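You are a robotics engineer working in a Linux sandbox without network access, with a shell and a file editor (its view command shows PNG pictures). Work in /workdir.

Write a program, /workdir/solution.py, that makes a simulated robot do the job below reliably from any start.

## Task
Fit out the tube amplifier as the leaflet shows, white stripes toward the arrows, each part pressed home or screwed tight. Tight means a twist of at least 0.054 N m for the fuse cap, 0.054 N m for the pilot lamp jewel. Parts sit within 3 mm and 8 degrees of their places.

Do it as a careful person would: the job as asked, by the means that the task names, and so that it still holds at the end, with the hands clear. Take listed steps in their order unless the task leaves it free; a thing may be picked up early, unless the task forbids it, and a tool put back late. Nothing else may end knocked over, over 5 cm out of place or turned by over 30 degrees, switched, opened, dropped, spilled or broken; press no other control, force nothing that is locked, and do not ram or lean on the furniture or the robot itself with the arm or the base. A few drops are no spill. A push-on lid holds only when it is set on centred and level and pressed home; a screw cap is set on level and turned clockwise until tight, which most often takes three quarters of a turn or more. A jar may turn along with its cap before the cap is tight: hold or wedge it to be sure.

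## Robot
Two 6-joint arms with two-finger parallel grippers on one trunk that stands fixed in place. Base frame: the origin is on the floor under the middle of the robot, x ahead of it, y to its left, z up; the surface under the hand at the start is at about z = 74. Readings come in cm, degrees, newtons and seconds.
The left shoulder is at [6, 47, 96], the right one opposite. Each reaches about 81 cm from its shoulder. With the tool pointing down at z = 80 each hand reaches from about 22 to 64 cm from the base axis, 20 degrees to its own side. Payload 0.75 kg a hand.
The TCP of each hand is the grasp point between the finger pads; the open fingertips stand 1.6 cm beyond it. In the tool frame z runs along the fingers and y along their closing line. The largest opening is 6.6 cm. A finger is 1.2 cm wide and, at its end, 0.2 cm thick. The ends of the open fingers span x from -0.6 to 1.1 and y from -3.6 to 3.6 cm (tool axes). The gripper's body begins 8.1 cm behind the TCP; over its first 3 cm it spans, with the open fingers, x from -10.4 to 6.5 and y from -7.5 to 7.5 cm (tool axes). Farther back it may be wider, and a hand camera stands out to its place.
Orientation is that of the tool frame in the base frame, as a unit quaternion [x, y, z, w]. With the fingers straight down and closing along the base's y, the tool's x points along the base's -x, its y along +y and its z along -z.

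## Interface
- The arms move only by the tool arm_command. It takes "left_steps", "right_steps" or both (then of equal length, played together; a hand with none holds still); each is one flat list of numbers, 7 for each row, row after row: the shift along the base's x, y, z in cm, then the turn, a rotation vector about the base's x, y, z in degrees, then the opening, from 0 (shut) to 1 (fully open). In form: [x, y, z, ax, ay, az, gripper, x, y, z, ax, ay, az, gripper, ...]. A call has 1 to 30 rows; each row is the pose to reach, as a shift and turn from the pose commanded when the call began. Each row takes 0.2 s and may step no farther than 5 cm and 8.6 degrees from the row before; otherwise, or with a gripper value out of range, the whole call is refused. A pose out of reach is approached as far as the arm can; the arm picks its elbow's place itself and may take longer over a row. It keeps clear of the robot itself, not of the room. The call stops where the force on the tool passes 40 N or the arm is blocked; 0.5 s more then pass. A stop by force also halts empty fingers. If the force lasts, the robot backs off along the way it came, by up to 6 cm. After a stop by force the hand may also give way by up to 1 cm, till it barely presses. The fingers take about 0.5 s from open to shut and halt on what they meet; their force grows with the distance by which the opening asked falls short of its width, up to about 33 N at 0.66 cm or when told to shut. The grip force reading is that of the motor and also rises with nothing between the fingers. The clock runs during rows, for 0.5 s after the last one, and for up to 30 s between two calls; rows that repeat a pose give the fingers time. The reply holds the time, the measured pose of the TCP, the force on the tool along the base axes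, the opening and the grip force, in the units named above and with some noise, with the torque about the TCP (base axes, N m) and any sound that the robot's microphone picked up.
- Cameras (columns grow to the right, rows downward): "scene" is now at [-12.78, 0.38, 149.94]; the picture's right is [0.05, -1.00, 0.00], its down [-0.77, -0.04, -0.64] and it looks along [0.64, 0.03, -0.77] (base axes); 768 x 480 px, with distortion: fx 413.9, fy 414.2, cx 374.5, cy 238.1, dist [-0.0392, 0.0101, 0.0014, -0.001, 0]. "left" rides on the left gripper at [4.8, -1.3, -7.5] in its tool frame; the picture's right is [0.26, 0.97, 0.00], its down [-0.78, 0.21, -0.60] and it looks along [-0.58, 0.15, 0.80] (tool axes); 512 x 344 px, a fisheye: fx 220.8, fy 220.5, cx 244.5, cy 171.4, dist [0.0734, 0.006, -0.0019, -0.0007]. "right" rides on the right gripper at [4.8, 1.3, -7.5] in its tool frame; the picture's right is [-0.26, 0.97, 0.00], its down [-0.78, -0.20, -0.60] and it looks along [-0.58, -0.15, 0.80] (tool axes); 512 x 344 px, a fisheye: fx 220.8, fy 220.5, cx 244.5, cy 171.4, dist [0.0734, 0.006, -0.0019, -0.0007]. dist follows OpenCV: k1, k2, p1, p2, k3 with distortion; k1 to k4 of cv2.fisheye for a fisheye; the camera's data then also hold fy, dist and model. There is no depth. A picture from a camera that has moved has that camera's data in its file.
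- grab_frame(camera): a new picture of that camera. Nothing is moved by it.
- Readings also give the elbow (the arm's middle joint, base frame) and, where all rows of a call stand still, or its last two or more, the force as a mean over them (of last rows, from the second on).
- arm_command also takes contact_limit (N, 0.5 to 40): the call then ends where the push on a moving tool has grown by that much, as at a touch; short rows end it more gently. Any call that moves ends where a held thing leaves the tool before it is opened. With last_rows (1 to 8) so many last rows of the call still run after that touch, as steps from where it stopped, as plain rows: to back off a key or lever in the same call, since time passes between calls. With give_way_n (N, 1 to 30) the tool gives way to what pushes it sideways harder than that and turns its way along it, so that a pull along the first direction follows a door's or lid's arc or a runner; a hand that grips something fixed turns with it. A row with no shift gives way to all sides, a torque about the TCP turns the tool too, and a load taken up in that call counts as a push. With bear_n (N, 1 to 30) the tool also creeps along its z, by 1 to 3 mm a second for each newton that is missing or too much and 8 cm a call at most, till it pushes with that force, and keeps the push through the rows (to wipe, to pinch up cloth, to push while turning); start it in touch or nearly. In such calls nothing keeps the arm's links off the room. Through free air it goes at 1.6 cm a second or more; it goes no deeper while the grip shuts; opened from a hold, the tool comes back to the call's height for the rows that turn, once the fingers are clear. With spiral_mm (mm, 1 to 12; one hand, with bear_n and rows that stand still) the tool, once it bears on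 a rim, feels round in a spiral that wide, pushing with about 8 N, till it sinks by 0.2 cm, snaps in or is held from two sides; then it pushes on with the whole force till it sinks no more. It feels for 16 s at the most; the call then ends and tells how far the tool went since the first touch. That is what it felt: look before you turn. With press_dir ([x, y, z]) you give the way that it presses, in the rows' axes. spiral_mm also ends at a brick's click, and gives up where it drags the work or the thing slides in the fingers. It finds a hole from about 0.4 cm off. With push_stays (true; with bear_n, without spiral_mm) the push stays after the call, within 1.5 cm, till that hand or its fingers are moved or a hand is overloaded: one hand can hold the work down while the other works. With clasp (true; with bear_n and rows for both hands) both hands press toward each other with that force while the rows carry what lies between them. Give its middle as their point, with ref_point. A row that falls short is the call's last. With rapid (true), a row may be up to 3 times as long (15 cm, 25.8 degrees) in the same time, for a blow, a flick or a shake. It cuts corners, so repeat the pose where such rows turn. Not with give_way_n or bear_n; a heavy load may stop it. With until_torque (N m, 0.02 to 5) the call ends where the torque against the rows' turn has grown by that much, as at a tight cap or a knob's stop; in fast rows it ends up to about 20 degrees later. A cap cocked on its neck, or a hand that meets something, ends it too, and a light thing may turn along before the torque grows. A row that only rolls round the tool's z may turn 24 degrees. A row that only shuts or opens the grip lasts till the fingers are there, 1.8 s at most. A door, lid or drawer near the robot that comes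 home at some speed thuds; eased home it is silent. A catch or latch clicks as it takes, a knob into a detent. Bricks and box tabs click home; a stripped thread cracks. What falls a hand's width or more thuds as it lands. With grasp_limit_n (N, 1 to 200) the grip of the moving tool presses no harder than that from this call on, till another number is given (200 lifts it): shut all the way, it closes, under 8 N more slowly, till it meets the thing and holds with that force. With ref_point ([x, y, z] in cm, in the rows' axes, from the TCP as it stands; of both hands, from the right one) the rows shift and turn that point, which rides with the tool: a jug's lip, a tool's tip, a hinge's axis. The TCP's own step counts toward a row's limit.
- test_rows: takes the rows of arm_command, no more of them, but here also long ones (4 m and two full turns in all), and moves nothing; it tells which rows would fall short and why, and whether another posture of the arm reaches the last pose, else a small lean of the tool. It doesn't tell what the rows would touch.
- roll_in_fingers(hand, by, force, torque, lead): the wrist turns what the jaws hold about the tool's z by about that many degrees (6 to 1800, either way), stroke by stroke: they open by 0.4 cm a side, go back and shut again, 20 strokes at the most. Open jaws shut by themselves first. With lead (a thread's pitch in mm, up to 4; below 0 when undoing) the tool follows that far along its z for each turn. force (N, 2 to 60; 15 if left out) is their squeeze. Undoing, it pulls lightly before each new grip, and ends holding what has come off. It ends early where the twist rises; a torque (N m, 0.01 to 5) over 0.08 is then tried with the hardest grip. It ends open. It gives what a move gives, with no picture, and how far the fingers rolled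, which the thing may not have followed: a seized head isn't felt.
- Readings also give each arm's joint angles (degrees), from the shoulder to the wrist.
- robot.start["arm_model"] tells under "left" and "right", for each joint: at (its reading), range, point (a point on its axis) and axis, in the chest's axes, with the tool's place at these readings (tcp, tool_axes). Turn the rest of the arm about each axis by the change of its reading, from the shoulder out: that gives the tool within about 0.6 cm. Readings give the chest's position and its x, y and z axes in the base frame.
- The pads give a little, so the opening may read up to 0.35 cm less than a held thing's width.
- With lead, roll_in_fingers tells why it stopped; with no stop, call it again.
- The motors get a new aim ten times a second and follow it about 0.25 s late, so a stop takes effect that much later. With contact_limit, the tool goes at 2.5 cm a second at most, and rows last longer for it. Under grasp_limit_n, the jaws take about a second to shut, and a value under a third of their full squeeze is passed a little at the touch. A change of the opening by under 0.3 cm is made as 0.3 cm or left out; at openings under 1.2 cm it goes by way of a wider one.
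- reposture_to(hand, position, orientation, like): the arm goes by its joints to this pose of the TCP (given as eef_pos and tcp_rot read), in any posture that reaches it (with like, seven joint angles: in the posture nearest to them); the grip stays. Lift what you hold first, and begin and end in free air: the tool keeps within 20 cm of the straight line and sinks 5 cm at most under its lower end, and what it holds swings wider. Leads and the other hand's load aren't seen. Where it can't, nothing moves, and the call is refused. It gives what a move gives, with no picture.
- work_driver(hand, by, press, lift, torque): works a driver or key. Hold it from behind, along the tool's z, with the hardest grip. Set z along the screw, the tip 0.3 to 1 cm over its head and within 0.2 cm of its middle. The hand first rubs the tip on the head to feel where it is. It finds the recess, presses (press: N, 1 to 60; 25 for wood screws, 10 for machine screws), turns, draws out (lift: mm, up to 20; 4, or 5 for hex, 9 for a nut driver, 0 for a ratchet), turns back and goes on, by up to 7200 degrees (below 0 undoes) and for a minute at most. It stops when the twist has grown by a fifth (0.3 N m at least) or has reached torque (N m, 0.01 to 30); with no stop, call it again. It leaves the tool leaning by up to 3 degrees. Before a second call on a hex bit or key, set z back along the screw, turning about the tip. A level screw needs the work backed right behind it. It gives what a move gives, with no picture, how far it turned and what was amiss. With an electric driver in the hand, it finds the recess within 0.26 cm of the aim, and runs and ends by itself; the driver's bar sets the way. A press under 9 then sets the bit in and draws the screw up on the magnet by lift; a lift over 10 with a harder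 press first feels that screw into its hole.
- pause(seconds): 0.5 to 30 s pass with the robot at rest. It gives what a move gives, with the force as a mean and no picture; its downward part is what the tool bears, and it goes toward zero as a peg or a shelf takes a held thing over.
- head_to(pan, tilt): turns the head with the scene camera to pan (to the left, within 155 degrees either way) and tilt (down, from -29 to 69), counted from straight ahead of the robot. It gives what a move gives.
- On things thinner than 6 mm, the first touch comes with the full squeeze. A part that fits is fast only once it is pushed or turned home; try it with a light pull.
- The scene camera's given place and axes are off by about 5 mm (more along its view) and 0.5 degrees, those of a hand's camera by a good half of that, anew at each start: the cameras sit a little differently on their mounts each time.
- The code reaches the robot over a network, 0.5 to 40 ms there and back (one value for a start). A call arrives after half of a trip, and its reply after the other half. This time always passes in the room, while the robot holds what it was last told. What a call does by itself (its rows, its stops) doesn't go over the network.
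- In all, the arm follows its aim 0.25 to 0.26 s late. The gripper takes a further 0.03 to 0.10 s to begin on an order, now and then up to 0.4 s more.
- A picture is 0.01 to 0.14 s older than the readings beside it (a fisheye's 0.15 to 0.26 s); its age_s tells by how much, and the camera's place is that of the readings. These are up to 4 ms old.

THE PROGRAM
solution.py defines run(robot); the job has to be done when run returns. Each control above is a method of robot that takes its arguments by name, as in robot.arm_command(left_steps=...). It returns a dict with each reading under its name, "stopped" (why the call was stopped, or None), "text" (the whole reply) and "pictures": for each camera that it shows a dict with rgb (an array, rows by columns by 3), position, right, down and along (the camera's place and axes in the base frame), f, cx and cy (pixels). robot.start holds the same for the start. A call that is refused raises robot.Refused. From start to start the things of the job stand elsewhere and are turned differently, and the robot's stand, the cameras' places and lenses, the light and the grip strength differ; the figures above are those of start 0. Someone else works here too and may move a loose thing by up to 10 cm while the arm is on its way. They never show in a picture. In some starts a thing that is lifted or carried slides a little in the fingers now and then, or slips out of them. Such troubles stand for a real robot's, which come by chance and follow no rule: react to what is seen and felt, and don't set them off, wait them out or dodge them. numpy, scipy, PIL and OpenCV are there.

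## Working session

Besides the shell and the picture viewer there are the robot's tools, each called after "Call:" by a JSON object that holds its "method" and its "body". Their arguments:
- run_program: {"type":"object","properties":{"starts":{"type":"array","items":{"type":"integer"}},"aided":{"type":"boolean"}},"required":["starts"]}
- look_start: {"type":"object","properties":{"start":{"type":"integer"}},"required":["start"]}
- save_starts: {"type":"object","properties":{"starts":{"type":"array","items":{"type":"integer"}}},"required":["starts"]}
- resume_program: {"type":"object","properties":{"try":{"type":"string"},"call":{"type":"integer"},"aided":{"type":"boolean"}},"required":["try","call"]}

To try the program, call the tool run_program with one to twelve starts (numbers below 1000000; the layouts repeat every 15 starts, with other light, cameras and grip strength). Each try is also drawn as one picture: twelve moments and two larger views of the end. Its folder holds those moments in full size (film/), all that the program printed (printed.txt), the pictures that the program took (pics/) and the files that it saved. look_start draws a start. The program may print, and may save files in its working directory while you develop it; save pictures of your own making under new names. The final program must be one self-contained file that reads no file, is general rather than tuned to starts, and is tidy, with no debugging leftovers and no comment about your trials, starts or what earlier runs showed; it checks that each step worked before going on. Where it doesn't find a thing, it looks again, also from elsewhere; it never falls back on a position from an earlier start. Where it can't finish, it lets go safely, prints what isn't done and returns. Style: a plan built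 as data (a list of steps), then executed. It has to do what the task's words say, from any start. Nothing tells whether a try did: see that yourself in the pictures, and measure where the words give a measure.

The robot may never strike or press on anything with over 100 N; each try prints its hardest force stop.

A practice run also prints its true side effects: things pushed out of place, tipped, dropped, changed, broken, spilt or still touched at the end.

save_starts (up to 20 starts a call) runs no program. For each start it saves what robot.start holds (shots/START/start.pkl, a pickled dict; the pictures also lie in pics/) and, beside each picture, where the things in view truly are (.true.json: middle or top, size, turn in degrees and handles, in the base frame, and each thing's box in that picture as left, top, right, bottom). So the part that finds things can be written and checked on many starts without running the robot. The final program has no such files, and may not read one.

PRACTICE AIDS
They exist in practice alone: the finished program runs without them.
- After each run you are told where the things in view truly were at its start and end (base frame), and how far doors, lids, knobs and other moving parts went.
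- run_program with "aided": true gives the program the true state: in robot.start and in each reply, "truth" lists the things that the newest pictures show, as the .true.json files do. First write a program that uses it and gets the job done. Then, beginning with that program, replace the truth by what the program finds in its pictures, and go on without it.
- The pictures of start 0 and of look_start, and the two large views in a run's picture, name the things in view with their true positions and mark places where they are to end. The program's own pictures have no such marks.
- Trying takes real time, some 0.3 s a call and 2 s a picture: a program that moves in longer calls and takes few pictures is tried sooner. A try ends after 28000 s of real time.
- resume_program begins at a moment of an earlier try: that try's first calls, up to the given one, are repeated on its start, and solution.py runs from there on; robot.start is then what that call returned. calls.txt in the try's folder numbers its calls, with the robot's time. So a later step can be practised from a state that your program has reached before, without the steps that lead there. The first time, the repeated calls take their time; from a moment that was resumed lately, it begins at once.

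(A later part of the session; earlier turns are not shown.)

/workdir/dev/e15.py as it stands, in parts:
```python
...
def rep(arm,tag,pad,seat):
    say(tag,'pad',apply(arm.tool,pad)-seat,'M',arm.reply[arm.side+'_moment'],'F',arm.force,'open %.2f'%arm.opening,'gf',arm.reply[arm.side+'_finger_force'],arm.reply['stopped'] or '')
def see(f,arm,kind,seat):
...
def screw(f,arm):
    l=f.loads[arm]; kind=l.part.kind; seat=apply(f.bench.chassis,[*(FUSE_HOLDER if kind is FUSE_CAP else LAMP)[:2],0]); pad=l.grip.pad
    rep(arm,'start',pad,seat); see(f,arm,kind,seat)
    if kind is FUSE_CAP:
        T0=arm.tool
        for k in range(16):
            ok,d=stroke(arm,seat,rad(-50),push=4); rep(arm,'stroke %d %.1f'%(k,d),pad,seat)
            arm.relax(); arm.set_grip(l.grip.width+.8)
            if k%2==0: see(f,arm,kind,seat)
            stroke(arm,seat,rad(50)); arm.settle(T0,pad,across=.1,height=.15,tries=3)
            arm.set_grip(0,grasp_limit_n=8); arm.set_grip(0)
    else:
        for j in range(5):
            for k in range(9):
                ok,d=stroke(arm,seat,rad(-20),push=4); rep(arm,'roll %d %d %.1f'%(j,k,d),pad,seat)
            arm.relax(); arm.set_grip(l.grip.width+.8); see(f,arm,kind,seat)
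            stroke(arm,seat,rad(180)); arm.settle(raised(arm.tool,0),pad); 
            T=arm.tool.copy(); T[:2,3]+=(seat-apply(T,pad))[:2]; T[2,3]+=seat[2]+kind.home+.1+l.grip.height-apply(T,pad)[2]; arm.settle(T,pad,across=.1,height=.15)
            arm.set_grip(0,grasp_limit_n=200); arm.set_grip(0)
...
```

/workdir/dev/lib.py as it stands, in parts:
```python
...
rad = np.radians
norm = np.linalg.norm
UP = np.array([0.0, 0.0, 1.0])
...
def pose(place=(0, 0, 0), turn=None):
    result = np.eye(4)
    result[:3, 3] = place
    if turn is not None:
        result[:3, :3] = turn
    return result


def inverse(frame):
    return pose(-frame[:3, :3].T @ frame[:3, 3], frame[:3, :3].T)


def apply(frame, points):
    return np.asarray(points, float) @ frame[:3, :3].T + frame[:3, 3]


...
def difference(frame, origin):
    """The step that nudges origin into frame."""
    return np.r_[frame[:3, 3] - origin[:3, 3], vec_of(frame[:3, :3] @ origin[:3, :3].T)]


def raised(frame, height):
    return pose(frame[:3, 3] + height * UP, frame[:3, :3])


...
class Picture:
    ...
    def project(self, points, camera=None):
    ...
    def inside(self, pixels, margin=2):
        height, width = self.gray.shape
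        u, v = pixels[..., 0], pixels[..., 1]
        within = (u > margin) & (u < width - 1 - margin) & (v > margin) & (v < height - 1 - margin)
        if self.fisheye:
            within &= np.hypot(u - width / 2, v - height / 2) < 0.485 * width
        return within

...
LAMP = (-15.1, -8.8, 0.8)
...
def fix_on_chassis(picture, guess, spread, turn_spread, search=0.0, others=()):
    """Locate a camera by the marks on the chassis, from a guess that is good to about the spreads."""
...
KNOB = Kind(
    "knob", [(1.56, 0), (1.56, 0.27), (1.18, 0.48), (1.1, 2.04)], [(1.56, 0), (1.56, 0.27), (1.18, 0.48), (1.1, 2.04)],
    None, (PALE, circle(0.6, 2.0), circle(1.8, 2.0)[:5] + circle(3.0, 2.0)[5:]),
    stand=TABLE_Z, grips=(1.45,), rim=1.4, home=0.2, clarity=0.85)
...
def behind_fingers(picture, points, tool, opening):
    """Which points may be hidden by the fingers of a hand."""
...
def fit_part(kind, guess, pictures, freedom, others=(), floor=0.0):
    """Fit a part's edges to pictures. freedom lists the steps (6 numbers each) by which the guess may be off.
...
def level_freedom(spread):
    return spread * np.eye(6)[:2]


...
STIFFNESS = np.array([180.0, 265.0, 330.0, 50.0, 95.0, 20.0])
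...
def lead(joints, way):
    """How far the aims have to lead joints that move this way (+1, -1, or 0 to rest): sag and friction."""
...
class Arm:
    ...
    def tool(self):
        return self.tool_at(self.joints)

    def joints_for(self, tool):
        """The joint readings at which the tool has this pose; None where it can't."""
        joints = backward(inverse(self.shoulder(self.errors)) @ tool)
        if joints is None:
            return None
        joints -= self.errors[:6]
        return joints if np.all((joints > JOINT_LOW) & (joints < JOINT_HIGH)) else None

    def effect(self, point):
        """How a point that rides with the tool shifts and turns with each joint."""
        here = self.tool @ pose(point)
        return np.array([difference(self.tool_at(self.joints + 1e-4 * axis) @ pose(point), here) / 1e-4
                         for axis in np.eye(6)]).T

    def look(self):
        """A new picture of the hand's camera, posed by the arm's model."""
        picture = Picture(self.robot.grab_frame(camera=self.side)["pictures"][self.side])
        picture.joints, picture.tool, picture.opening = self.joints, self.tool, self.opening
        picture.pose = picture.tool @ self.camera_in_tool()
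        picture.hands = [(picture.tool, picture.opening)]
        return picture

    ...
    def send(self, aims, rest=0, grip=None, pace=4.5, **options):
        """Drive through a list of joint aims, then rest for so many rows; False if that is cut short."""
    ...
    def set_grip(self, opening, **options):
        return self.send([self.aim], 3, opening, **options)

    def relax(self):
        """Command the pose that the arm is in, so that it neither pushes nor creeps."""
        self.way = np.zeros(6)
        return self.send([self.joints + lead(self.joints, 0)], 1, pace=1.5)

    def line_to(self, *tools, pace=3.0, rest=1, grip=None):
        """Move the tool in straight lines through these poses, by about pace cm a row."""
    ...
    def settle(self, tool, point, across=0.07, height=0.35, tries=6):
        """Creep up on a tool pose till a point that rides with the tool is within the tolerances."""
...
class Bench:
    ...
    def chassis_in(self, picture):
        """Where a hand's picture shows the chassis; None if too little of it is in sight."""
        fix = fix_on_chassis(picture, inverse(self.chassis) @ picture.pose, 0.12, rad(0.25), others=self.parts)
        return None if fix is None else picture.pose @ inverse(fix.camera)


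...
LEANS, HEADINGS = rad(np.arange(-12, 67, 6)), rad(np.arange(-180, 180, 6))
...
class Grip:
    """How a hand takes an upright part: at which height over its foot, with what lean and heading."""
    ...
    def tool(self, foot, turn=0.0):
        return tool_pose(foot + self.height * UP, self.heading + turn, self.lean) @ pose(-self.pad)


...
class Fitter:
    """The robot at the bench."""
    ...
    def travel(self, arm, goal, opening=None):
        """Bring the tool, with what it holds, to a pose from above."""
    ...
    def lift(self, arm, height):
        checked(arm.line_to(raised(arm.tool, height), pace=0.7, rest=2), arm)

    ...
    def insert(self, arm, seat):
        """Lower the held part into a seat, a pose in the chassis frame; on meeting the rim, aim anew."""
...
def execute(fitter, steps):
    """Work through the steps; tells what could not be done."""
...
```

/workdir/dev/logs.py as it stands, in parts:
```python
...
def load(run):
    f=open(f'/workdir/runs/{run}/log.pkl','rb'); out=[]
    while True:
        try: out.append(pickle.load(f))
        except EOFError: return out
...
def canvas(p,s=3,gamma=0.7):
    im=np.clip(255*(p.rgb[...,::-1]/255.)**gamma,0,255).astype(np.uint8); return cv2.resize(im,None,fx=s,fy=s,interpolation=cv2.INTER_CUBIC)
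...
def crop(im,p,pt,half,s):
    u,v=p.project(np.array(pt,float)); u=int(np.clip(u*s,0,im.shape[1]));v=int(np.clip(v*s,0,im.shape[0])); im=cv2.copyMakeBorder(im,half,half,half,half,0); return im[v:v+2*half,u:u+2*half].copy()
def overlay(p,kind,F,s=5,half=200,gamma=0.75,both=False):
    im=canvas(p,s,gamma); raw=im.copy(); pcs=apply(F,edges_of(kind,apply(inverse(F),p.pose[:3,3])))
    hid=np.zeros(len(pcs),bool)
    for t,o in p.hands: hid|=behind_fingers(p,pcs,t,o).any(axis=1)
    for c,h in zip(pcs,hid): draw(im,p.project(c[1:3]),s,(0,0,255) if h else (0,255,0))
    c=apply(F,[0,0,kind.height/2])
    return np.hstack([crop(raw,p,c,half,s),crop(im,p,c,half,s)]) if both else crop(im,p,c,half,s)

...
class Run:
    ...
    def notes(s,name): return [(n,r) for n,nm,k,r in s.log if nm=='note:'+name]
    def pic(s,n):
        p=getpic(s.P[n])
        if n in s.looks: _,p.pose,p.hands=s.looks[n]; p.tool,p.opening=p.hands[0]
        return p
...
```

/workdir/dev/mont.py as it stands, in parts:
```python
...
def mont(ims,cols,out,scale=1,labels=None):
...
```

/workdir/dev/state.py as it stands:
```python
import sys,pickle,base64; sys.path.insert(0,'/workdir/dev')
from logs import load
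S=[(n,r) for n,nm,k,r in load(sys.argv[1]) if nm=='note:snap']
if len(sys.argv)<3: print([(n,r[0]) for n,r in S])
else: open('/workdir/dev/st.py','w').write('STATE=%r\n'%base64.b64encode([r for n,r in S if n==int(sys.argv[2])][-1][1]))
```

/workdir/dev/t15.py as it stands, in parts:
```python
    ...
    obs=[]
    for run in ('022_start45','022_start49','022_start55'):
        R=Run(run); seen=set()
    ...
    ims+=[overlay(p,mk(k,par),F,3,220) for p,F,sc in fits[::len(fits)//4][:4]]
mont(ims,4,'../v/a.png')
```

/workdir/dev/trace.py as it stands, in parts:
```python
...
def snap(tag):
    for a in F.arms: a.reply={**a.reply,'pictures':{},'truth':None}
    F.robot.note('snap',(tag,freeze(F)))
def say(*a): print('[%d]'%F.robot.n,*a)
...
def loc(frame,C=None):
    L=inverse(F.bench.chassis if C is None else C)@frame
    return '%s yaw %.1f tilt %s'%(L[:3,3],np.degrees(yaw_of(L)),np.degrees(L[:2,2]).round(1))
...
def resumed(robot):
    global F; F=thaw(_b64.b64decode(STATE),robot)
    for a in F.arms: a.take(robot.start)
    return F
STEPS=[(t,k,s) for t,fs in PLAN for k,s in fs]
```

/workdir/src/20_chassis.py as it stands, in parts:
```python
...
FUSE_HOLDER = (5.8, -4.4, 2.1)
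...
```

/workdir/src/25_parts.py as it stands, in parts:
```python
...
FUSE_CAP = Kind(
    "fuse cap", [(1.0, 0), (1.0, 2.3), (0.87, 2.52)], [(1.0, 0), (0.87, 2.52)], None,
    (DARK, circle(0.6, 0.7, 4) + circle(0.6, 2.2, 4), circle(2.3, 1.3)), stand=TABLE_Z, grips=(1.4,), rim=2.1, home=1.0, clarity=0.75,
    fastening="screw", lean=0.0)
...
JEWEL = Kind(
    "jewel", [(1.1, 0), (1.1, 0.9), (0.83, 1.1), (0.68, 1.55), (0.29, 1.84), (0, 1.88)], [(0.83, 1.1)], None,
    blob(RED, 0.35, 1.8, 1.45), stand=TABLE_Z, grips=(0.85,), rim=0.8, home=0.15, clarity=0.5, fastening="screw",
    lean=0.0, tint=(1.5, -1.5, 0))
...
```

```bash
cd /workdir && sed -n '/===== fuse cap/,/roll 1 2/p' runs/023_start49/printed.txt | grep -v "stroke\|locate" | cut -c1-150; python3 - <<'E'
import sys; sys.path.insert(0,'dev')
from logs import *
R=Run('023_start53'); ims=[]
for n in [104,108,155,221,237,250,252,261,310,322,339,356,373,392,405]:
    if n in R.P:
        p=R.pic(n); c=apply(p.tool,[0,0,1.5]); im=crop(canvas(p,4,0.6),p,c,190,4); cv2.putText(im,str(n),(10,30),0,1,(0,255,255),2); ims.append(im)
mont(ims,5,'v/a.png')
E
```

```text
[71] ===== fuse cap (5.8, -4.4) 
[71] choose right [ 47.15 -26.85  74.  ] cost 0.9 h 1.8 lean 30 head 108 turn -90 
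[78]  lower h -0.04 off [ 0.05 -0.01] rot [ 0.2  0.1 -0.1] F [-6.7 -1.   4.3]
[79]  took opening 1.94 of 2.00 pad off [ 0.06 -0.01 -0.04]
[82]  view None fits 0.84 0.87 moved [ 0.03  0.04 -0.05] marks 32 [-0.02  0.03  0.  ] at [ 5.92 -4.44  5.03] yaw -0.9 tilt [0.7 0.7] 
[84]  view None fits 0.87 0.84 moved [ 0.01 -0.01 -0.02] marks 32 [-0.04  0.04  0.01] at [ 5.69 -4.4   3.41] yaw -0.9 tilt [-0.2 -0.5] 
[96]  lower h 0.39 off [-0.02 -0.01] rot [-0.5  0.5 -0.3] F [-7.8 -4.6 16.2]
[96] start pad [-0.1   0.04  3.19] M [-0.38, 0.27, -0.2] F [-7.8 -4.6 16.2] open 1.94 gf 32.9 
[97]    see [ 5.82 -4.41  1.34] yaw 89.1 tilt [-0.7  1. ] 0.69
[101]    see [ 5.79 -4.44  1.35] yaw 89.1 tilt [0.2 0.7] 0.58
[116]    see [ 5.8  -4.43  1.32] yaw 89.1 tilt [-0.3  0.5] 0.58
[134]    see [ 5.79 -4.42  1.3 ] yaw 89.1 tilt [0.  0.2] 0.58
[150]    see [ 5.79 -4.43  1.28] yaw 89.1 tilt [0.  0.1] 0.58
[169]    see [ 5.8  -4.42  1.24] yaw 89.1 tilt [0.3 0.7] 0.62
[184]    see [ 5.8  -4.43  1.22] yaw 89.1 tilt [-0.1  0.6] 0.53
[202]    see [ 5.79 -4.43  1.19] yaw 89.1 tilt [0.2 0.5] 0.54
[217]    see [ 5.8  -4.42  1.17] yaw 89.1 tilt [0.1 0.5] 0.55
[233]  END 
[233] ===== jewel (-15.1, -8.8) 
[235] choose left [39.75 40.68 74.  ] cost 0.1 h 0.8 lean 0 head -12 turn 90 
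[241]  lower h 0.02 off [-0.1  -0.02] rot [0.2 0.2 0.1] F [-0.8 -0.6  4.9]
[242]  took opening 2.11 of 2.20 pad off [-0.07 -0.02  0.01]
[245]  view None fits 0.44 0.46 moved [-0.02  0.02 -0.02] marks 4 [-0.01  0.    0.01] at [-15.26  -8.8    3.52] yaw 179.3 tilt [-0.2 -0.1] 
[247]  view None fits 0.40 0.43 moved [-0.04  0.02 -0.01] marks None [0. 0. 0.] at [-15.08  -8.88   2.07] yaw 179.2 tilt [-0.1 -0.3] 
[251]  lower h 0.96 off [-0.01  0.02] rot [ 0.2 -0.4  0.1] F [-11.3  11.5  14. ]
[253]  view 1.11 fits 0.47 0.43 moved [ 0.    0.03 -0.02] marks None [0. 0. 0.] at [-15.09  -8.72   1.11] yaw 179.2 tilt [ 0.1 -0.5] 
[260]  lower h 0.81 off [-0.05 -0.11] rot [0.4 0.3 0. ] F [-10.7   8.   12.8]
[262]  view 0.96 fits 0.42 0.43 moved [-0.01  0.05  0.01] marks None [0. 0. 0.] at [-15.05  -8.91   0.96] yaw 179.3 tilt [0.6 0.5] 
[268]  lower h 0.96 off [ 0.13 -0.17] rot [0.4 0.2 0. ] F [-9.3  8.3  5.4]
[270]  view 1.11 fits 0.36 0.35 moved [0.   0.02 0.06] marks 4 [-0.03 -0.01  0.03] at [-14.83  -8.48   1.11] yaw 179.2 tilt [0.3 0.3] 
[282]  lower h 0.48 off [-0.05 -0.16] rot [1.6 1.5 0.1] F [-9.2  9.1 13.8]
[284]  view 0.63 fits 0.42 0.43 moved [-0.02  0.04  0.07] marks 4 [-0.04 -0.04  0.04] at [-15.03  -9.02   0.64] yaw 179.2 tilt [1.6 1.5] 
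[294]  lower h 0.99 off [ 0.05 -0.16] rot [1.6 1.5 0. ] F [-5.4  3.8  8.6]
[296]  view 1.14 fits 0.36 0.45 moved [-0.01  0.    0.09] marks 4 [-0.03 -0.03  0.05] at [-15.    -8.7    1.14] yaw 179.2 tilt [1.3 1.4] 
[307]  lower h 0.96 off [ 0.09 -0.13] rot [ 1.7  1.4 -0.1] F [-11.   12.2  10.1]
[309]  view 1.11 fits 0.43 0.43 moved [-0.02  0.04  0.06] marks 4 [-0.01 -0.    0.02] at [-14.85  -8.73   1.11] yaw 179.0 tilt [1.9 1.4] 
[321]  lower h 0.97 off [ 0.1  -0.07] rot [ 2.1  1.8 -0.1] F [-1.7  2.8 10.4]
[323]  view 1.12 fits 0.45 0.45 moved [-0.01  0.02  0.07] marks 4 [-0.02 -0.01  0.03] at [-14.9   -8.42   1.12] yaw 179.2 tilt [2.  1.7] 
[331]  lower h 0.52 off [ 0.07 -0.15] rot [-1.7 -1.7  0.1] F [ 8.4 -9.9  4.5]
[333]  view 0.67 fits 0.51 0.56 moved [ 0.   -0.03  0.04] marks None [0. 0. 0.] at [-14.94  -8.97   0.67] yaw 179.0 tilt [-1.5 -1.8] 
[341]  lower h 1.02 off [ 0.14 -0.22] rot [-0.6 -1.  -0.1] F [-3.5  1.6 10.7]
[343]  view 1.17 fits 0.44 0.44 moved [-0.   -0.03  0.04] marks None [0. 0. 0.] at [-15.01  -8.52   1.17] yaw 179.0 tilt [-0.5 -1. ] 
[350]  lower h 0.51 off [-0.04 -0.05] rot [ 0.5 -0.1  0.1] F [-13.7  13.3  15.9]
[352]  view 0.66 fits 0.51 0.53 moved [-0.03  0.02  0.04] marks None [0. 0. 0.] at [-15.04  -9.03   0.66] yaw 179.2 tilt [ 0.7 -0.2] 
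[360]  lower h 1.00 off [ 0.12 -0.1 ] rot [ 0.2 -0.6  0.1] F [-11.2  11.3  11.3]
[362]  view 1.15 fits 0.48 0.52 moved [-0.04  0.    0.04] marks None [0. 0. 0.] at [-14.87  -8.64   1.15] yaw 179.2 tilt [ 0.3 -0.4] 
[370]  lower h 1.00 off [ 0.08 -0.03] rot [ 1.2  0.8 -0.3] F [-11.1   9.5   8.3]
[372]  view 1.15 fits 0.46 0.45 moved [-0.03 -0.01  0.03] marks None [0. 0. 0.] at [-15.26  -8.86   1.15] yaw 178.9 tilt [1.3 0.9] 
jewel and knobs: the jewel does not find its seat
[386]  lower h 0.05 off [ 0.01 -0.07] rot [-0.2 -0.  -0.2] F [ 0.4 -0.7  5.9]
[392] survey 19 [49.89 -3.  ] [('shield', [34.8, 15.1]), ('shield', [32.5, 26.7]), ('shield', [40.0, 23.8]), ('knob', [41.0, -33.5]), ('knob', [38.9, 
[392] ===== jewel (-15.1, -8.8) 
[392] choose left [39.76 40.61 74.  ] cost 0.1 h 0.8 lean 0 head -12 turn 90 
[400]  lower h 0.08 off [ 0.03 -0.02] rot [-0.  -0.2  0.2] F [-2.5  0.6  4.7]
[401]  took opening 2.11 of 2.20 pad off [ 0.03 -0.    0.07]
[404]  view None fits 0.52 0.59 moved [-0.01  0.03 -0.03] marks 5 [ 0.01 -0.01  0.  ] at [-15.21  -8.75   3.55] yaw 179.1 tilt [-0.2  0.1] 
[406]  view None fits 0.49 0.58 moved [-0.01  0.04 -0.04] marks 4 [-0.   -0.02  0.  ] at [-15.07  -8.83   2.05] yaw 179.1 tilt [-0.2 -0.2] 
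[415]  lower h 0.94 off [ 0.06 -0.03] rot [-1.5 -1.9 -0. ] F [-0.9  3.1  7.2]
[417]  view 1.09 fits 0.55 0.57 moved [-0.01  0.07 -0.04] marks None [0. 0. 0.] at [-15.05  -8.73   1.09] yaw 179.0 tilt [-1.4 -1.9] 
[423]  lower h 0.92 off [ 0.08 -0.07] rot [-0.4 -0.7 -0. ] F [-1.6  1.8  9.7]
[425]  view 1.07 fits 0.49 0.52 moved [-0.    0.06 -0.04] marks None [0. 0. 0.] at [-15.01  -8.71   1.08] yaw 179.1 tilt [-0.5 -0.6] 
[430]  lower h 0.90 off [ 0.15 -0.14] rot [-0.5 -0.7 -0. ] F [-0.3 -0.3 12.6]
[432]  view 1.05 fits 0.51 0.49 moved [-0.01  0.07 -0.05] marks None [0. 0. 0.] at [-14.94  -8.54   1.06] yaw 179.1 tilt [-0.5 -0.7] 
[444]  lower h 0.38 off [-0.06 -0.09] rot [0.8 0.7 0.1] F [-9.   5.8 18.1]
[446]  view 0.53 fits 0.45 0.45 moved [-0.02  0.1  -0.05] marks None [0. 0. 0.] at [-15.07  -9.02   0.54] yaw 179.2 tilt [0.7 0.8] 
[455]  lower h 0.89 off [ 0.16 -0.11] rot [0.7 0.6 0.1] F [-5.3  5.   7.5]
[457]  view 1.04 fits 0.53 0.53 moved [-0.02  0.08 -0.03] marks None [0. 0. 0.] at [-15.08  -8.59   1.04] yaw 179.2 tilt [0.5 0.5] 
[465]  lower h 0.87 off [ 0.1  -0.13] rot [0.7 0.8 0.2] F [-8.1 10.  10.4]
[467]  view 1.02 fits 0.54 0.46 moved [-0.    0.04  0.01] marks 4 [-0.03 -0.03  0.05] at [-14.79  -8.64   1.03] yaw 179.3 tilt [0.6 0.8] 
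[473]  lower h 0.90 off [ 0.21 -0.2 ] rot [0.7 0.9 0.3] F [-9.  11.2  6.6]
[475]  view 1.05 fits 0.46 0.47 moved [0.01 0.05 0.03] marks 4 [-0.01 -0.02  0.06] at [-14.75  -8.31   1.05] yaw 179.5 tilt [0.6 0.7] 
[483]  lower h 0.42 off [ 0.11 -0.11] rot [-1.5 -1.7 -0.2] F [ 9.3 -9.   5.2]
[485]  view 0.57 fits 0.51 0.52 moved [ 0.    0.03 -0.03] marks None [0. 0. 0.] at [-15.    -8.95   0.57] yaw 178.8 tilt [-1.5 -1.8] 
[491]  lower h 0.92 off [ 0.15 -0.08] rot [-0.4 -0.8 -0.3] F [-9.1  8.1  8.1]
[493]  view 1.07 fits 0.48 0.45 moved [-0.    0.04 -0.04] marks None [0. 0. 0.] at [-15.15  -8.57   1.07] yaw 178.9 tilt [-0.4 -0.6] 
[502]  lower h 0.39 off [-0.04 -0.03] rot [ 0.3  0.3 -0.1] F [-10.2   9.7  14.3]
[504]  view 0.54 fits 0.49 0.51 moved [-0.01  0.05 -0.04] marks None [0. 0. 0.] at [-15.02  -9.     0.54] yaw 179.0 tilt [0.3 0.3] 
[513]  lower h 0.91 off [ 0.1  -0.19] rot [ 0.2 -0.3  0.2] F [-8.3  7.6 12.4]
[515]  view 1.06 fits 0.46 0.46 moved [-0.01  0.03 -0.02] marks None [0. 0. 0.] at [-14.79  -8.72   1.06] yaw 179.4 tilt [ 0.3 -0.1] 
[522]  lower h 0.92 off [ 0.13 -0.12] rot [ 1.1  0.8 -0.2] F [-8.8  7.   7.8]
[524]  view 1.07 fits 0.59 0.59 moved [-0.01  0.04 -0.02] marks None [0. 0. 0.] at [-15.08  -8.71   1.07] yaw 179.0 tilt [1.2 0.8] 
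jewel and knobs: the jewel does not find its seat
[538]  lower h 0.08 off [ 0.   -0.02] rot [-0.2 -0.1 -0.1] F [-0.1 -0.5  5. ]
[544] survey 19 [49.89 -3.  ] [('shield', [34.8, 15.1]), ('shield', [32.5, 26.8]), ('shield', [40.0, 23.8]), ('knob', [41.0, -33.5]), ('knob', [38.9, 
[544] ===== jewel (-15.1, -8.8) 
[544] choose left [39.5  40.54 74.  ] cost 0.1 h 0.8 lean 0 head -12 turn 90 
[551]  lower h 0.00 off [0.   0.05] rot [ 0.1 -0.4  0.2] F [ 1.7 -0.9  5.2]
[552]  took opening 2.08 of 2.20 pad off [-0.01  0.09 -0.02]
[555]  view None fits 0.52 0.67 moved [0. 0. 0.] marks 4 [ 0.01 -0.02  0.01] at [-15.23  -8.88   3.23] yaw 179.4 tilt [-2.   0.4] 
[557]  view None fits 0.57 0.49 moved [ 0.    0.01 -0.02] marks None [0. 0. 0.] at [-15.    -8.88   1.96] yaw 179.0 tilt [-0.1  0.1] 
[563]  lower h 0.69 off [ 0.11 -0.09] rot [ 0.4 -0.  -0.2] F [-9.7  9.2 11.7]
[565]  view 0.84 fits 0.48 0.44 moved [-0.   -0.01 -0.  ] marks 4 [-0.03 -0.03  0.03] at [-14.93  -8.62   0.84] yaw 179.0 tilt [0.1 0. ] 
[571]  lower h 0.69 off [ 0.07 -0.08] rot [ 0.8  0.8 -0. ] F [-11.5  10.3   6.6]
[573]  view 0.84 fits 0.48 0.46 moved [-0.   -0.01  0.02] marks 4 [-0.03  0.    0.03] at [-14.97  -8.72   0.84] yaw 179.1 tilt [0.7 0.8] 
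[580]  lower h 0.72 off [ 0.11 -0.17] rot [0.8 1.  0.4] F [-3.7  3.7  8.4]
[582]  view 0.87 fits 0.49 0.40 moved [-0.01 -0.01  0.02] marks 4 [-0.02 -0.03  0.03] at [-14.86  -8.58   0.86] yaw 179.5 tilt [0.6 1.1] 
[594]  lower h 0.48 off [-0.02 -0.06] rot [1.7 2.5 0.2] F [-6.1  4.3 12.9]
[596]  view 0.63 fits 0.49 0.48 moved [-0.    0.02 -0.  ] marks 4 [-0.01 -0.01  0.01] at [-15.11  -8.99   0.63] yaw 179.4 tilt [1.9 2.6] 
[604]  lower h 0.50 off [-0.15 -0.14] rot [-1.7 -0.3  0.2] F [ 7.  -8.8  4.5]
[606]  view 0.65 fits 0.50 0.39 moved [-0.01 -0.02  0.04] marks None [0. 0. 0.] at [-15.02  -8.98   0.65] yaw 179.5 tilt [-1.9 -0.5] 
[614]  lower h 0.73 off [ 0.06 -0.02] rot [-1.1  0.7 -0. ] F [-3.1  3.3 10. ]
[616]  view 0.88 fits 0.52 0.49 moved [-0.01 -0.01  0.03] marks None [0. 0. 0.] at [-14.96  -8.76   0.88] yaw 179.1 tilt [-1.1  0.7] 
[622]  lower h 0.74 off [ 0.06 -0.1 ] rot [-0.7  0.3  0.1] F [-9.5  9.1  7.2]
[624]  view 0.89 fits 0.47 0.43 moved [-0.   -0.04  0.07] marks 4 [-0.02 -0.02  0.04] at [-14.84  -8.4    0.89] yaw 179.4 tilt [-1.   0.3] 
[633]  lower h 0.25 off [ 0.05 -0.06] rot [ 1.4  1.  -0.2] F [-3.7  2.9 10. ]
[633] start pad [-0.19 -0.15  1.46] M [0.12, 0.16, -0.03] F [-3.7  2.9 10. ] open 2.08 gf 33.0 
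[634]    see [-15.1   -8.81   0.54] yaw 89.1 tilt [ 0.9 -1.3] 0.27
[635] roll 0 0 -19.9 pad [-0.21 -0.14  1.45] M [0.14, 0.21, 0.09] F [ 13.  -12.7  -1.6] open 2.08 gf 33.7 
[636] roll 0 1 -19.7 pad [-0.21 -0.12  1.45] M [0.03, 0.1, 0.08] F [ 12.7 -12.2  -2.2] open 2.08 gf 32.8 
[637] roll 0 2 -19.6 pad [-0.22 -0.11  1.44] M [0.07, 0.05, 0.01] F [ 12.9 -12.5  -1.6] open 2.08 gf 32.8 
[638] roll 0 3 -19.6 pad [-0.24 -0.09  1.44] M [-0.07, -0.21, 0.0] F [ 6.4 -6.  -5.4] open 2.08 gf 33.1 
[639] roll 0 4 -19.9 pad [-0.23 -0.06  1.41] M [0.42, 0.15, -0.08] F [ 13.5 -15.1  -2.9] open 2.08 gf 32.8 
[640] roll 0 5 -19.7 pad [-0.22 -0.05  1.41] M [0.3, 0.1, -0.05] F [ 11.4 -11.5  -3.6] open 2.08 gf 32.5 
[641] roll 0 6 -19.9 pad [-0.21 -0.04  1.41] M [-0.08, -0.45, 0.02] F [-2.1 -0.4 -2.4] open 2.08 gf 33.2 
[642] roll 0 7 -19.9 pad [-0.19 -0.04  1.4 ] M [-0.13, -0.4, -0.01] F [-9.1  8.6  5. ] open 2.08 gf 33.0 
[643] roll 0 8 -19.6 pad [-0.18 -0.05  1.4 ] M [-0.09, -0.37, 0.02] F [-8.3  7.6  4.8] open 2.08 gf 33.2 
[646]    see [-15.09  -8.86   0.69] yaw 89.0 tilt [ 2.  -5.8] 0.46
[652] roll 1 0 -19.9 pad [-0.22 -0.13  1.15] M [0.1, 0.17, 0.03] F [ 11.9 -11.6  -0.8] open 1.94 gf 33.1 
[653] roll 1 1 -19.7 pad [-0.22 -0.11  1.14] M [0.04, 0.02, 0.07] F [ 12.8 -11.3  -2.7] open 1.94 gf 33.0 
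[654] roll 1 2 -19.7 pad [-0.24 -0.09  1.15] M [0.03, 0.15, 0.07] F [ 13.  -13.1  -2.1] open 1.94 gf 33.3 
```

View /workdir/v/a.png

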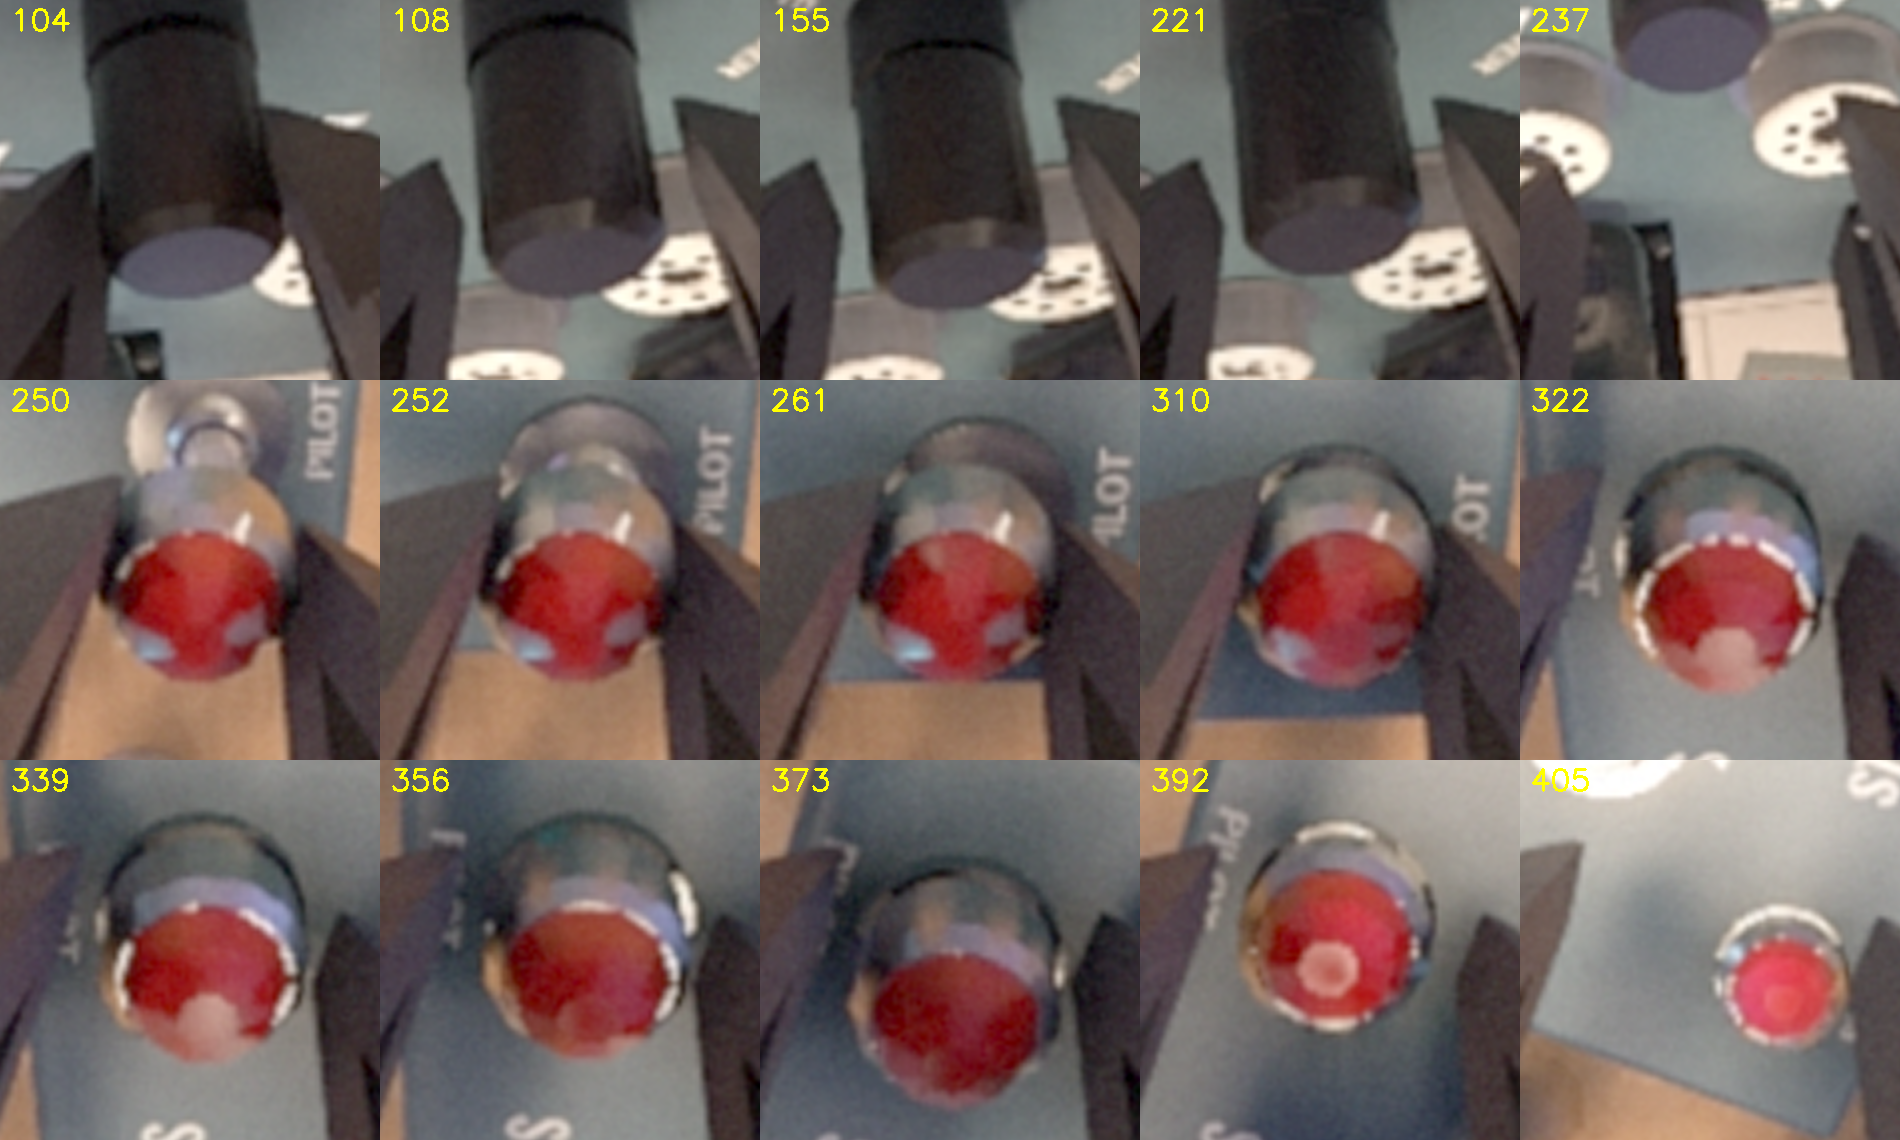

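```bash
cd /workdir/dev && cat > t18.py <<'E'
from logs import *
ims=[]; D=[]
for run in ('023_start53','023_start49','022_start55','022_start45'):
    R=Run(run); C=[r for n,r in R.notes('view')][0][3]
    for n in R.looks:
        if n>700 or R.looks[n][0]!='left' or n not in R.P or (run[:3]=='023' and n>251): continue
        p=R.pic(n); L=apply(C,LAMP)
        if norm(p.pose[:3,3]-L)>19 or not p.inside(p.project(L),30) or behind_fingers(p,L[None],*p.hands[0])[0]: continue
        fx=fix_on_chassis(p,inverse(C)@p.pose,1.0 if n<40 else .2,rad(3 if n<40 else .4),3 if n<40 else 0)
        if fx is None or fx.marks<10: continue
        p.pose=fx.camera; p.hands=[]; D.append((p,run,n))
print(len(D))
import dataclasses
def mk(p):
    r,z,rn,zn=p
    return dataclasses.replace(KNOB,hull=[(r,0),(r,z),(rn,z),(rn,zn)],rings=[(r,0),(r,z),(rn,zn)])
k=mk([1.2,.3,.62,.8])
for p,run,n in D[::2][:18]:
    F,sc,_=fit_part(k,pose([-15.15,-8.95,0]),[p],level_freedom(.15)); e=p.pose[:3,3]-F[:3,3]; print(run,n,F[:2,3],round(sc,2),e.round())
    im=overlay(p,k,pose([-15.2,-9,0]),7,150); ims.append(im)
mont(ims,6,'../v/a.png')
pickle.dump([(p,run,n) for p,run,n in D],open('lamp.pkl','wb'))
E
python3 t18.py
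```

```text
6
023_start53 19 [-15.05  -8.98] 0.74 [ 7. -6. 15.]
023_start49 19 [-15.05  -8.97] 0.63 [ 6. -6. 16.]
022_start55 19 [-15.04  -8.98] 0.69 [ 6. -6. 16.]
```

View /workdir/v/a.png

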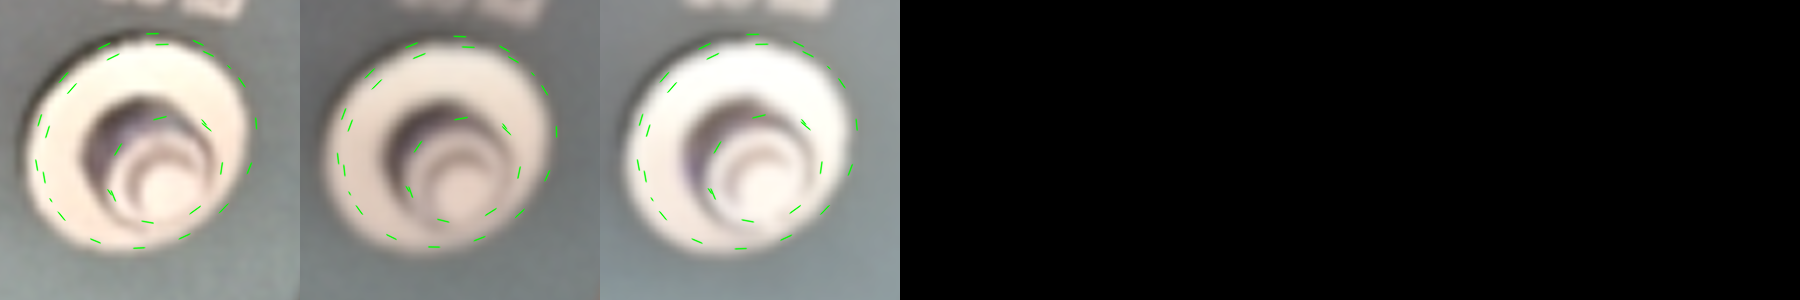

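```bash
cd /workdir/dev && sed -i 's/>19 or not p.inside(p.project(L),30)/>24 or not p.inside(p.project(L),20)/; s/fx.marks<10/fx.marks<8/' t18.py && python3 t18.py | cut -c1-70; cat > t19.py <<'E'
from logs import *
import dataclasses
D=pickle.load(open('lamp.pkl','rb'))
def mk(p):
    r,z,rn,zn=p
    return dataclasses.replace(KNOB,hull=[(r,0),(r,z),(rn,z),(rn,zn)],rings=[(r,0),(r,z),(rn,z),(rn,zn)])
res=[]
for z in (.1,.15,.2,.25,.3):
  for r in (1.2,1.25):
    for rn,zn in ((.6,.8),(.6,.9),(.6,1.0),(.65,.9),(.6,.7)):
        F,sc,_=fit_part(mk([r,z,rn,zn]),pose([-15.05,-9,0]),[d[0] for d in D],level_freedom(.05)); res.append((round(sc,3),r,z,rn,zn,F[:2,3].round(3)))
for x in sorted(res,key=lambda x:-x[0])[:6]: print(x)
x=max(res,key=lambda x:x[0]); mont([overlay(d[0],mk(x[1:5]),pose([*x[5],0]),8,150) for d in D[:18]],6,'../v/a.png')
E
python3 t19.py
```

```text
11
023_start53 15 [-15.03  -8.98] 0.71 [-2.  1. 20.]
023_start53 19 [-15.05  -8.98] 0.74 [ 7. -6. 15.]
023_start49 17 [-14.96  -9.  ] 0.58 [-7.  0. 17.]
022_start55 17 [-14.95  -9.02] 0.61 [-7.  1. 17.]
022_start45 15 [-15.05  -8.99] 0.7 [-2.  1. 20.]
022_start45 19 [-15.05  -8.98] 0.74 [ 7. -6. 15.]
(np.float64(0.66), 1.2, 0.3, 0.65, 0.9, array([-15.02,  -8.99]))
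(np.float64(0.653), 1.25, 0.3, 0.65, 0.9, array([-15.01,  -8.99]))
(np.float64(0.635), 1.2, 0.3, 0.6, 0.7, array([-15.03,  -8.99]))
(np.float64(0.625), 1.2, 0.3, 0.6, 0.8, array([-15.02,  -8.99]))
(np.float64(0.625), 1.25, 0.3, 0.6, 0.7, array([-15.03,  -8.99]))
(np.float64(0.618), 1.25, 0.3, 0.6, 1.0, array([-14.99,  -8.98]))
```

View /workdir/v/a.png

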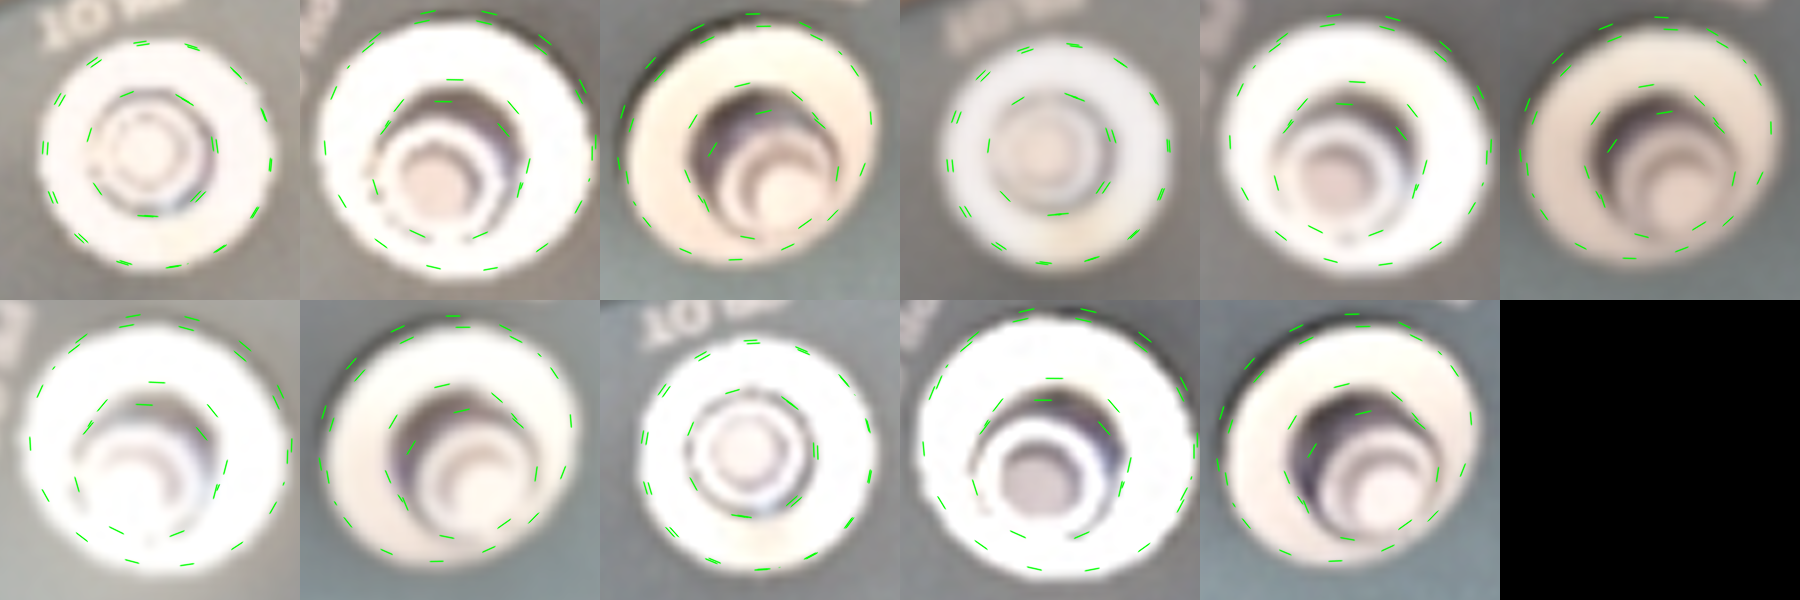

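```bash
cd /workdir
sed -i 's/^LAMP = .*/LAMP = (-15.0, -9.0, 1.1)/' src/20_chassis.py && sed -i 's/grips=(0.85,), rim=0.8, home=0.15/grips=(0.7,), rim=1.1, home=0.3/' src/25_parts.py && python3 dev/state.py 023_start53 237 && cat > dev/e16.py <<'E'
def stroke(arm,grip,foot,h0,h1,push=0,step=6,**opt):
    n=int(abs(h1-h0)/rad(step))+1; T=arm.tool; aims=[]; before=arm.joints
    for i in range(n):
        q=arm.joints_for(Grip(grip.kind,grip.height,grip.lean,h0+(h1-h0)*(i+1)/n).tool(foot))
        arm.way=np.clip((q-before)/rad(.03),-1,1); before=q
        aims.append(q+lead(q,arm.way)-0.01*push*arm.effect([0,0,1])[2]/STIFFNESS)
    ok=arm.send(aims,2,**opt); d=difference(arm.tool,T)
    return ok,np.degrees(d[5])
def rep(arm,tag,pad,seat):
    say(tag,'pad',apply(arm.tool,pad)-seat,'M',arm.reply[arm.side+'_moment'],'F',arm.force,'open %.2f'%arm.opening,'gf',arm.reply[arm.side+'_finger_force'],arm.reply['stopped'] or '')
def see(f,arm,kind,seat,z):
    p=arm.look(); C=f.bench.chassis_in(p); ok=C is not None; C=f.bench.chassis if C is None else C
    S=C@inverse(f.bench.chassis)@pose(seat)
    Fr,sc,_=fit_part(kind,raised(S,z),[p],np.diag([.02,.02,.2,rad(.3),rad(.3),0])[:5]); say('   see',loc(Fr,C),'%.2f'%sc,ok)
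def screw(f,arm):
    l=f.loads[arm]; kind=l.part.kind; seat=apply(f.bench.chassis,[*LAMP[:2],0]); pad=l.grip.pad; g=l.grip
    rep(arm,'start',pad,seat); see(f,arm,kind,seat,.6); z=apply(arm.tool,pad)[2]-g.height-seat[2]
    for j in range(11):
        for k in range(3):
            ok,d=stroke(arm,g,seat+z*UP,rad(78-54*k),rad(24-54*k),push=3); rep(arm,'roll %d %d %.1f'%(j,k,d),pad,seat)
        arm.relax(); arm.set_grip(g.width+.8); z=max(.35,z-.04)
        stroke(arm,g,seat+z*UP,rad(-84),rad(0)); see(f,arm,kind,seat,z); stroke(arm,g,seat+z*UP,rad(0),rad(78))
        arm.settle(Grip(kind,g.height,0,rad(78)).tool(seat+z*UP),pad,across=.1,height=.12)
        arm.set_grip(0,grasp_limit_n=10); arm.set_grip(0)
    snap('jewel end')
Fitter.screw=screw
_pm=plan_move
def plan_move(part,at_part,at_seat,seat):
    if part.kind.fastening=='screw':
        l,h=(0,78)
        m=np.full(at_seat.shape,np.inf); m[:,np.argmin(abs(LEANS-rad(l))),np.argmin(abs(HEADINGS-rad(h)))]=0; at_seat=m
    return _pm(part,at_part,at_seat,seat)
def run(robot):
    f=resumed(robot); arm=f.arms[1]; seat=apply(f.bench.chassis,[*FUSE_HOLDER[:2],0]); g=Grip(FUSE_CAP,1.8,rad(30),rad(20)); z=1.15
    f.travel(arm,raised(g.tool(seat+z*UP),3),2.8); arm.line_to(raised(g.tool(seat+z*UP),.5),pace=.7)
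    for k in range(16):
        arm.settle(g.tool(seat+z*UP),g.pad,across=.1,height=.2,tries=3); arm.set_grip(0,grasp_limit_n=10); 
        ok,d=stroke(arm,g,seat+z*UP,rad(20),rad(-40),push=2); rep(arm,'stroke %d %.1f'%(k,d),g.pad,seat)
        arm.relax(); arm.set_grip(2.8); see(f,arm,FUSE_CAP,seat,z); stroke(arm,g,seat+z*UP,rad(-40),rad(20))
    snap('cap end'); f.lift(arm,5)
    print(execute(f,[s for s in STEPS if s[1] in (JEWEL,)]))
E
./build.sh dev/trace.py dev/st.py dev/e16.py
```

```text
(no output)
```

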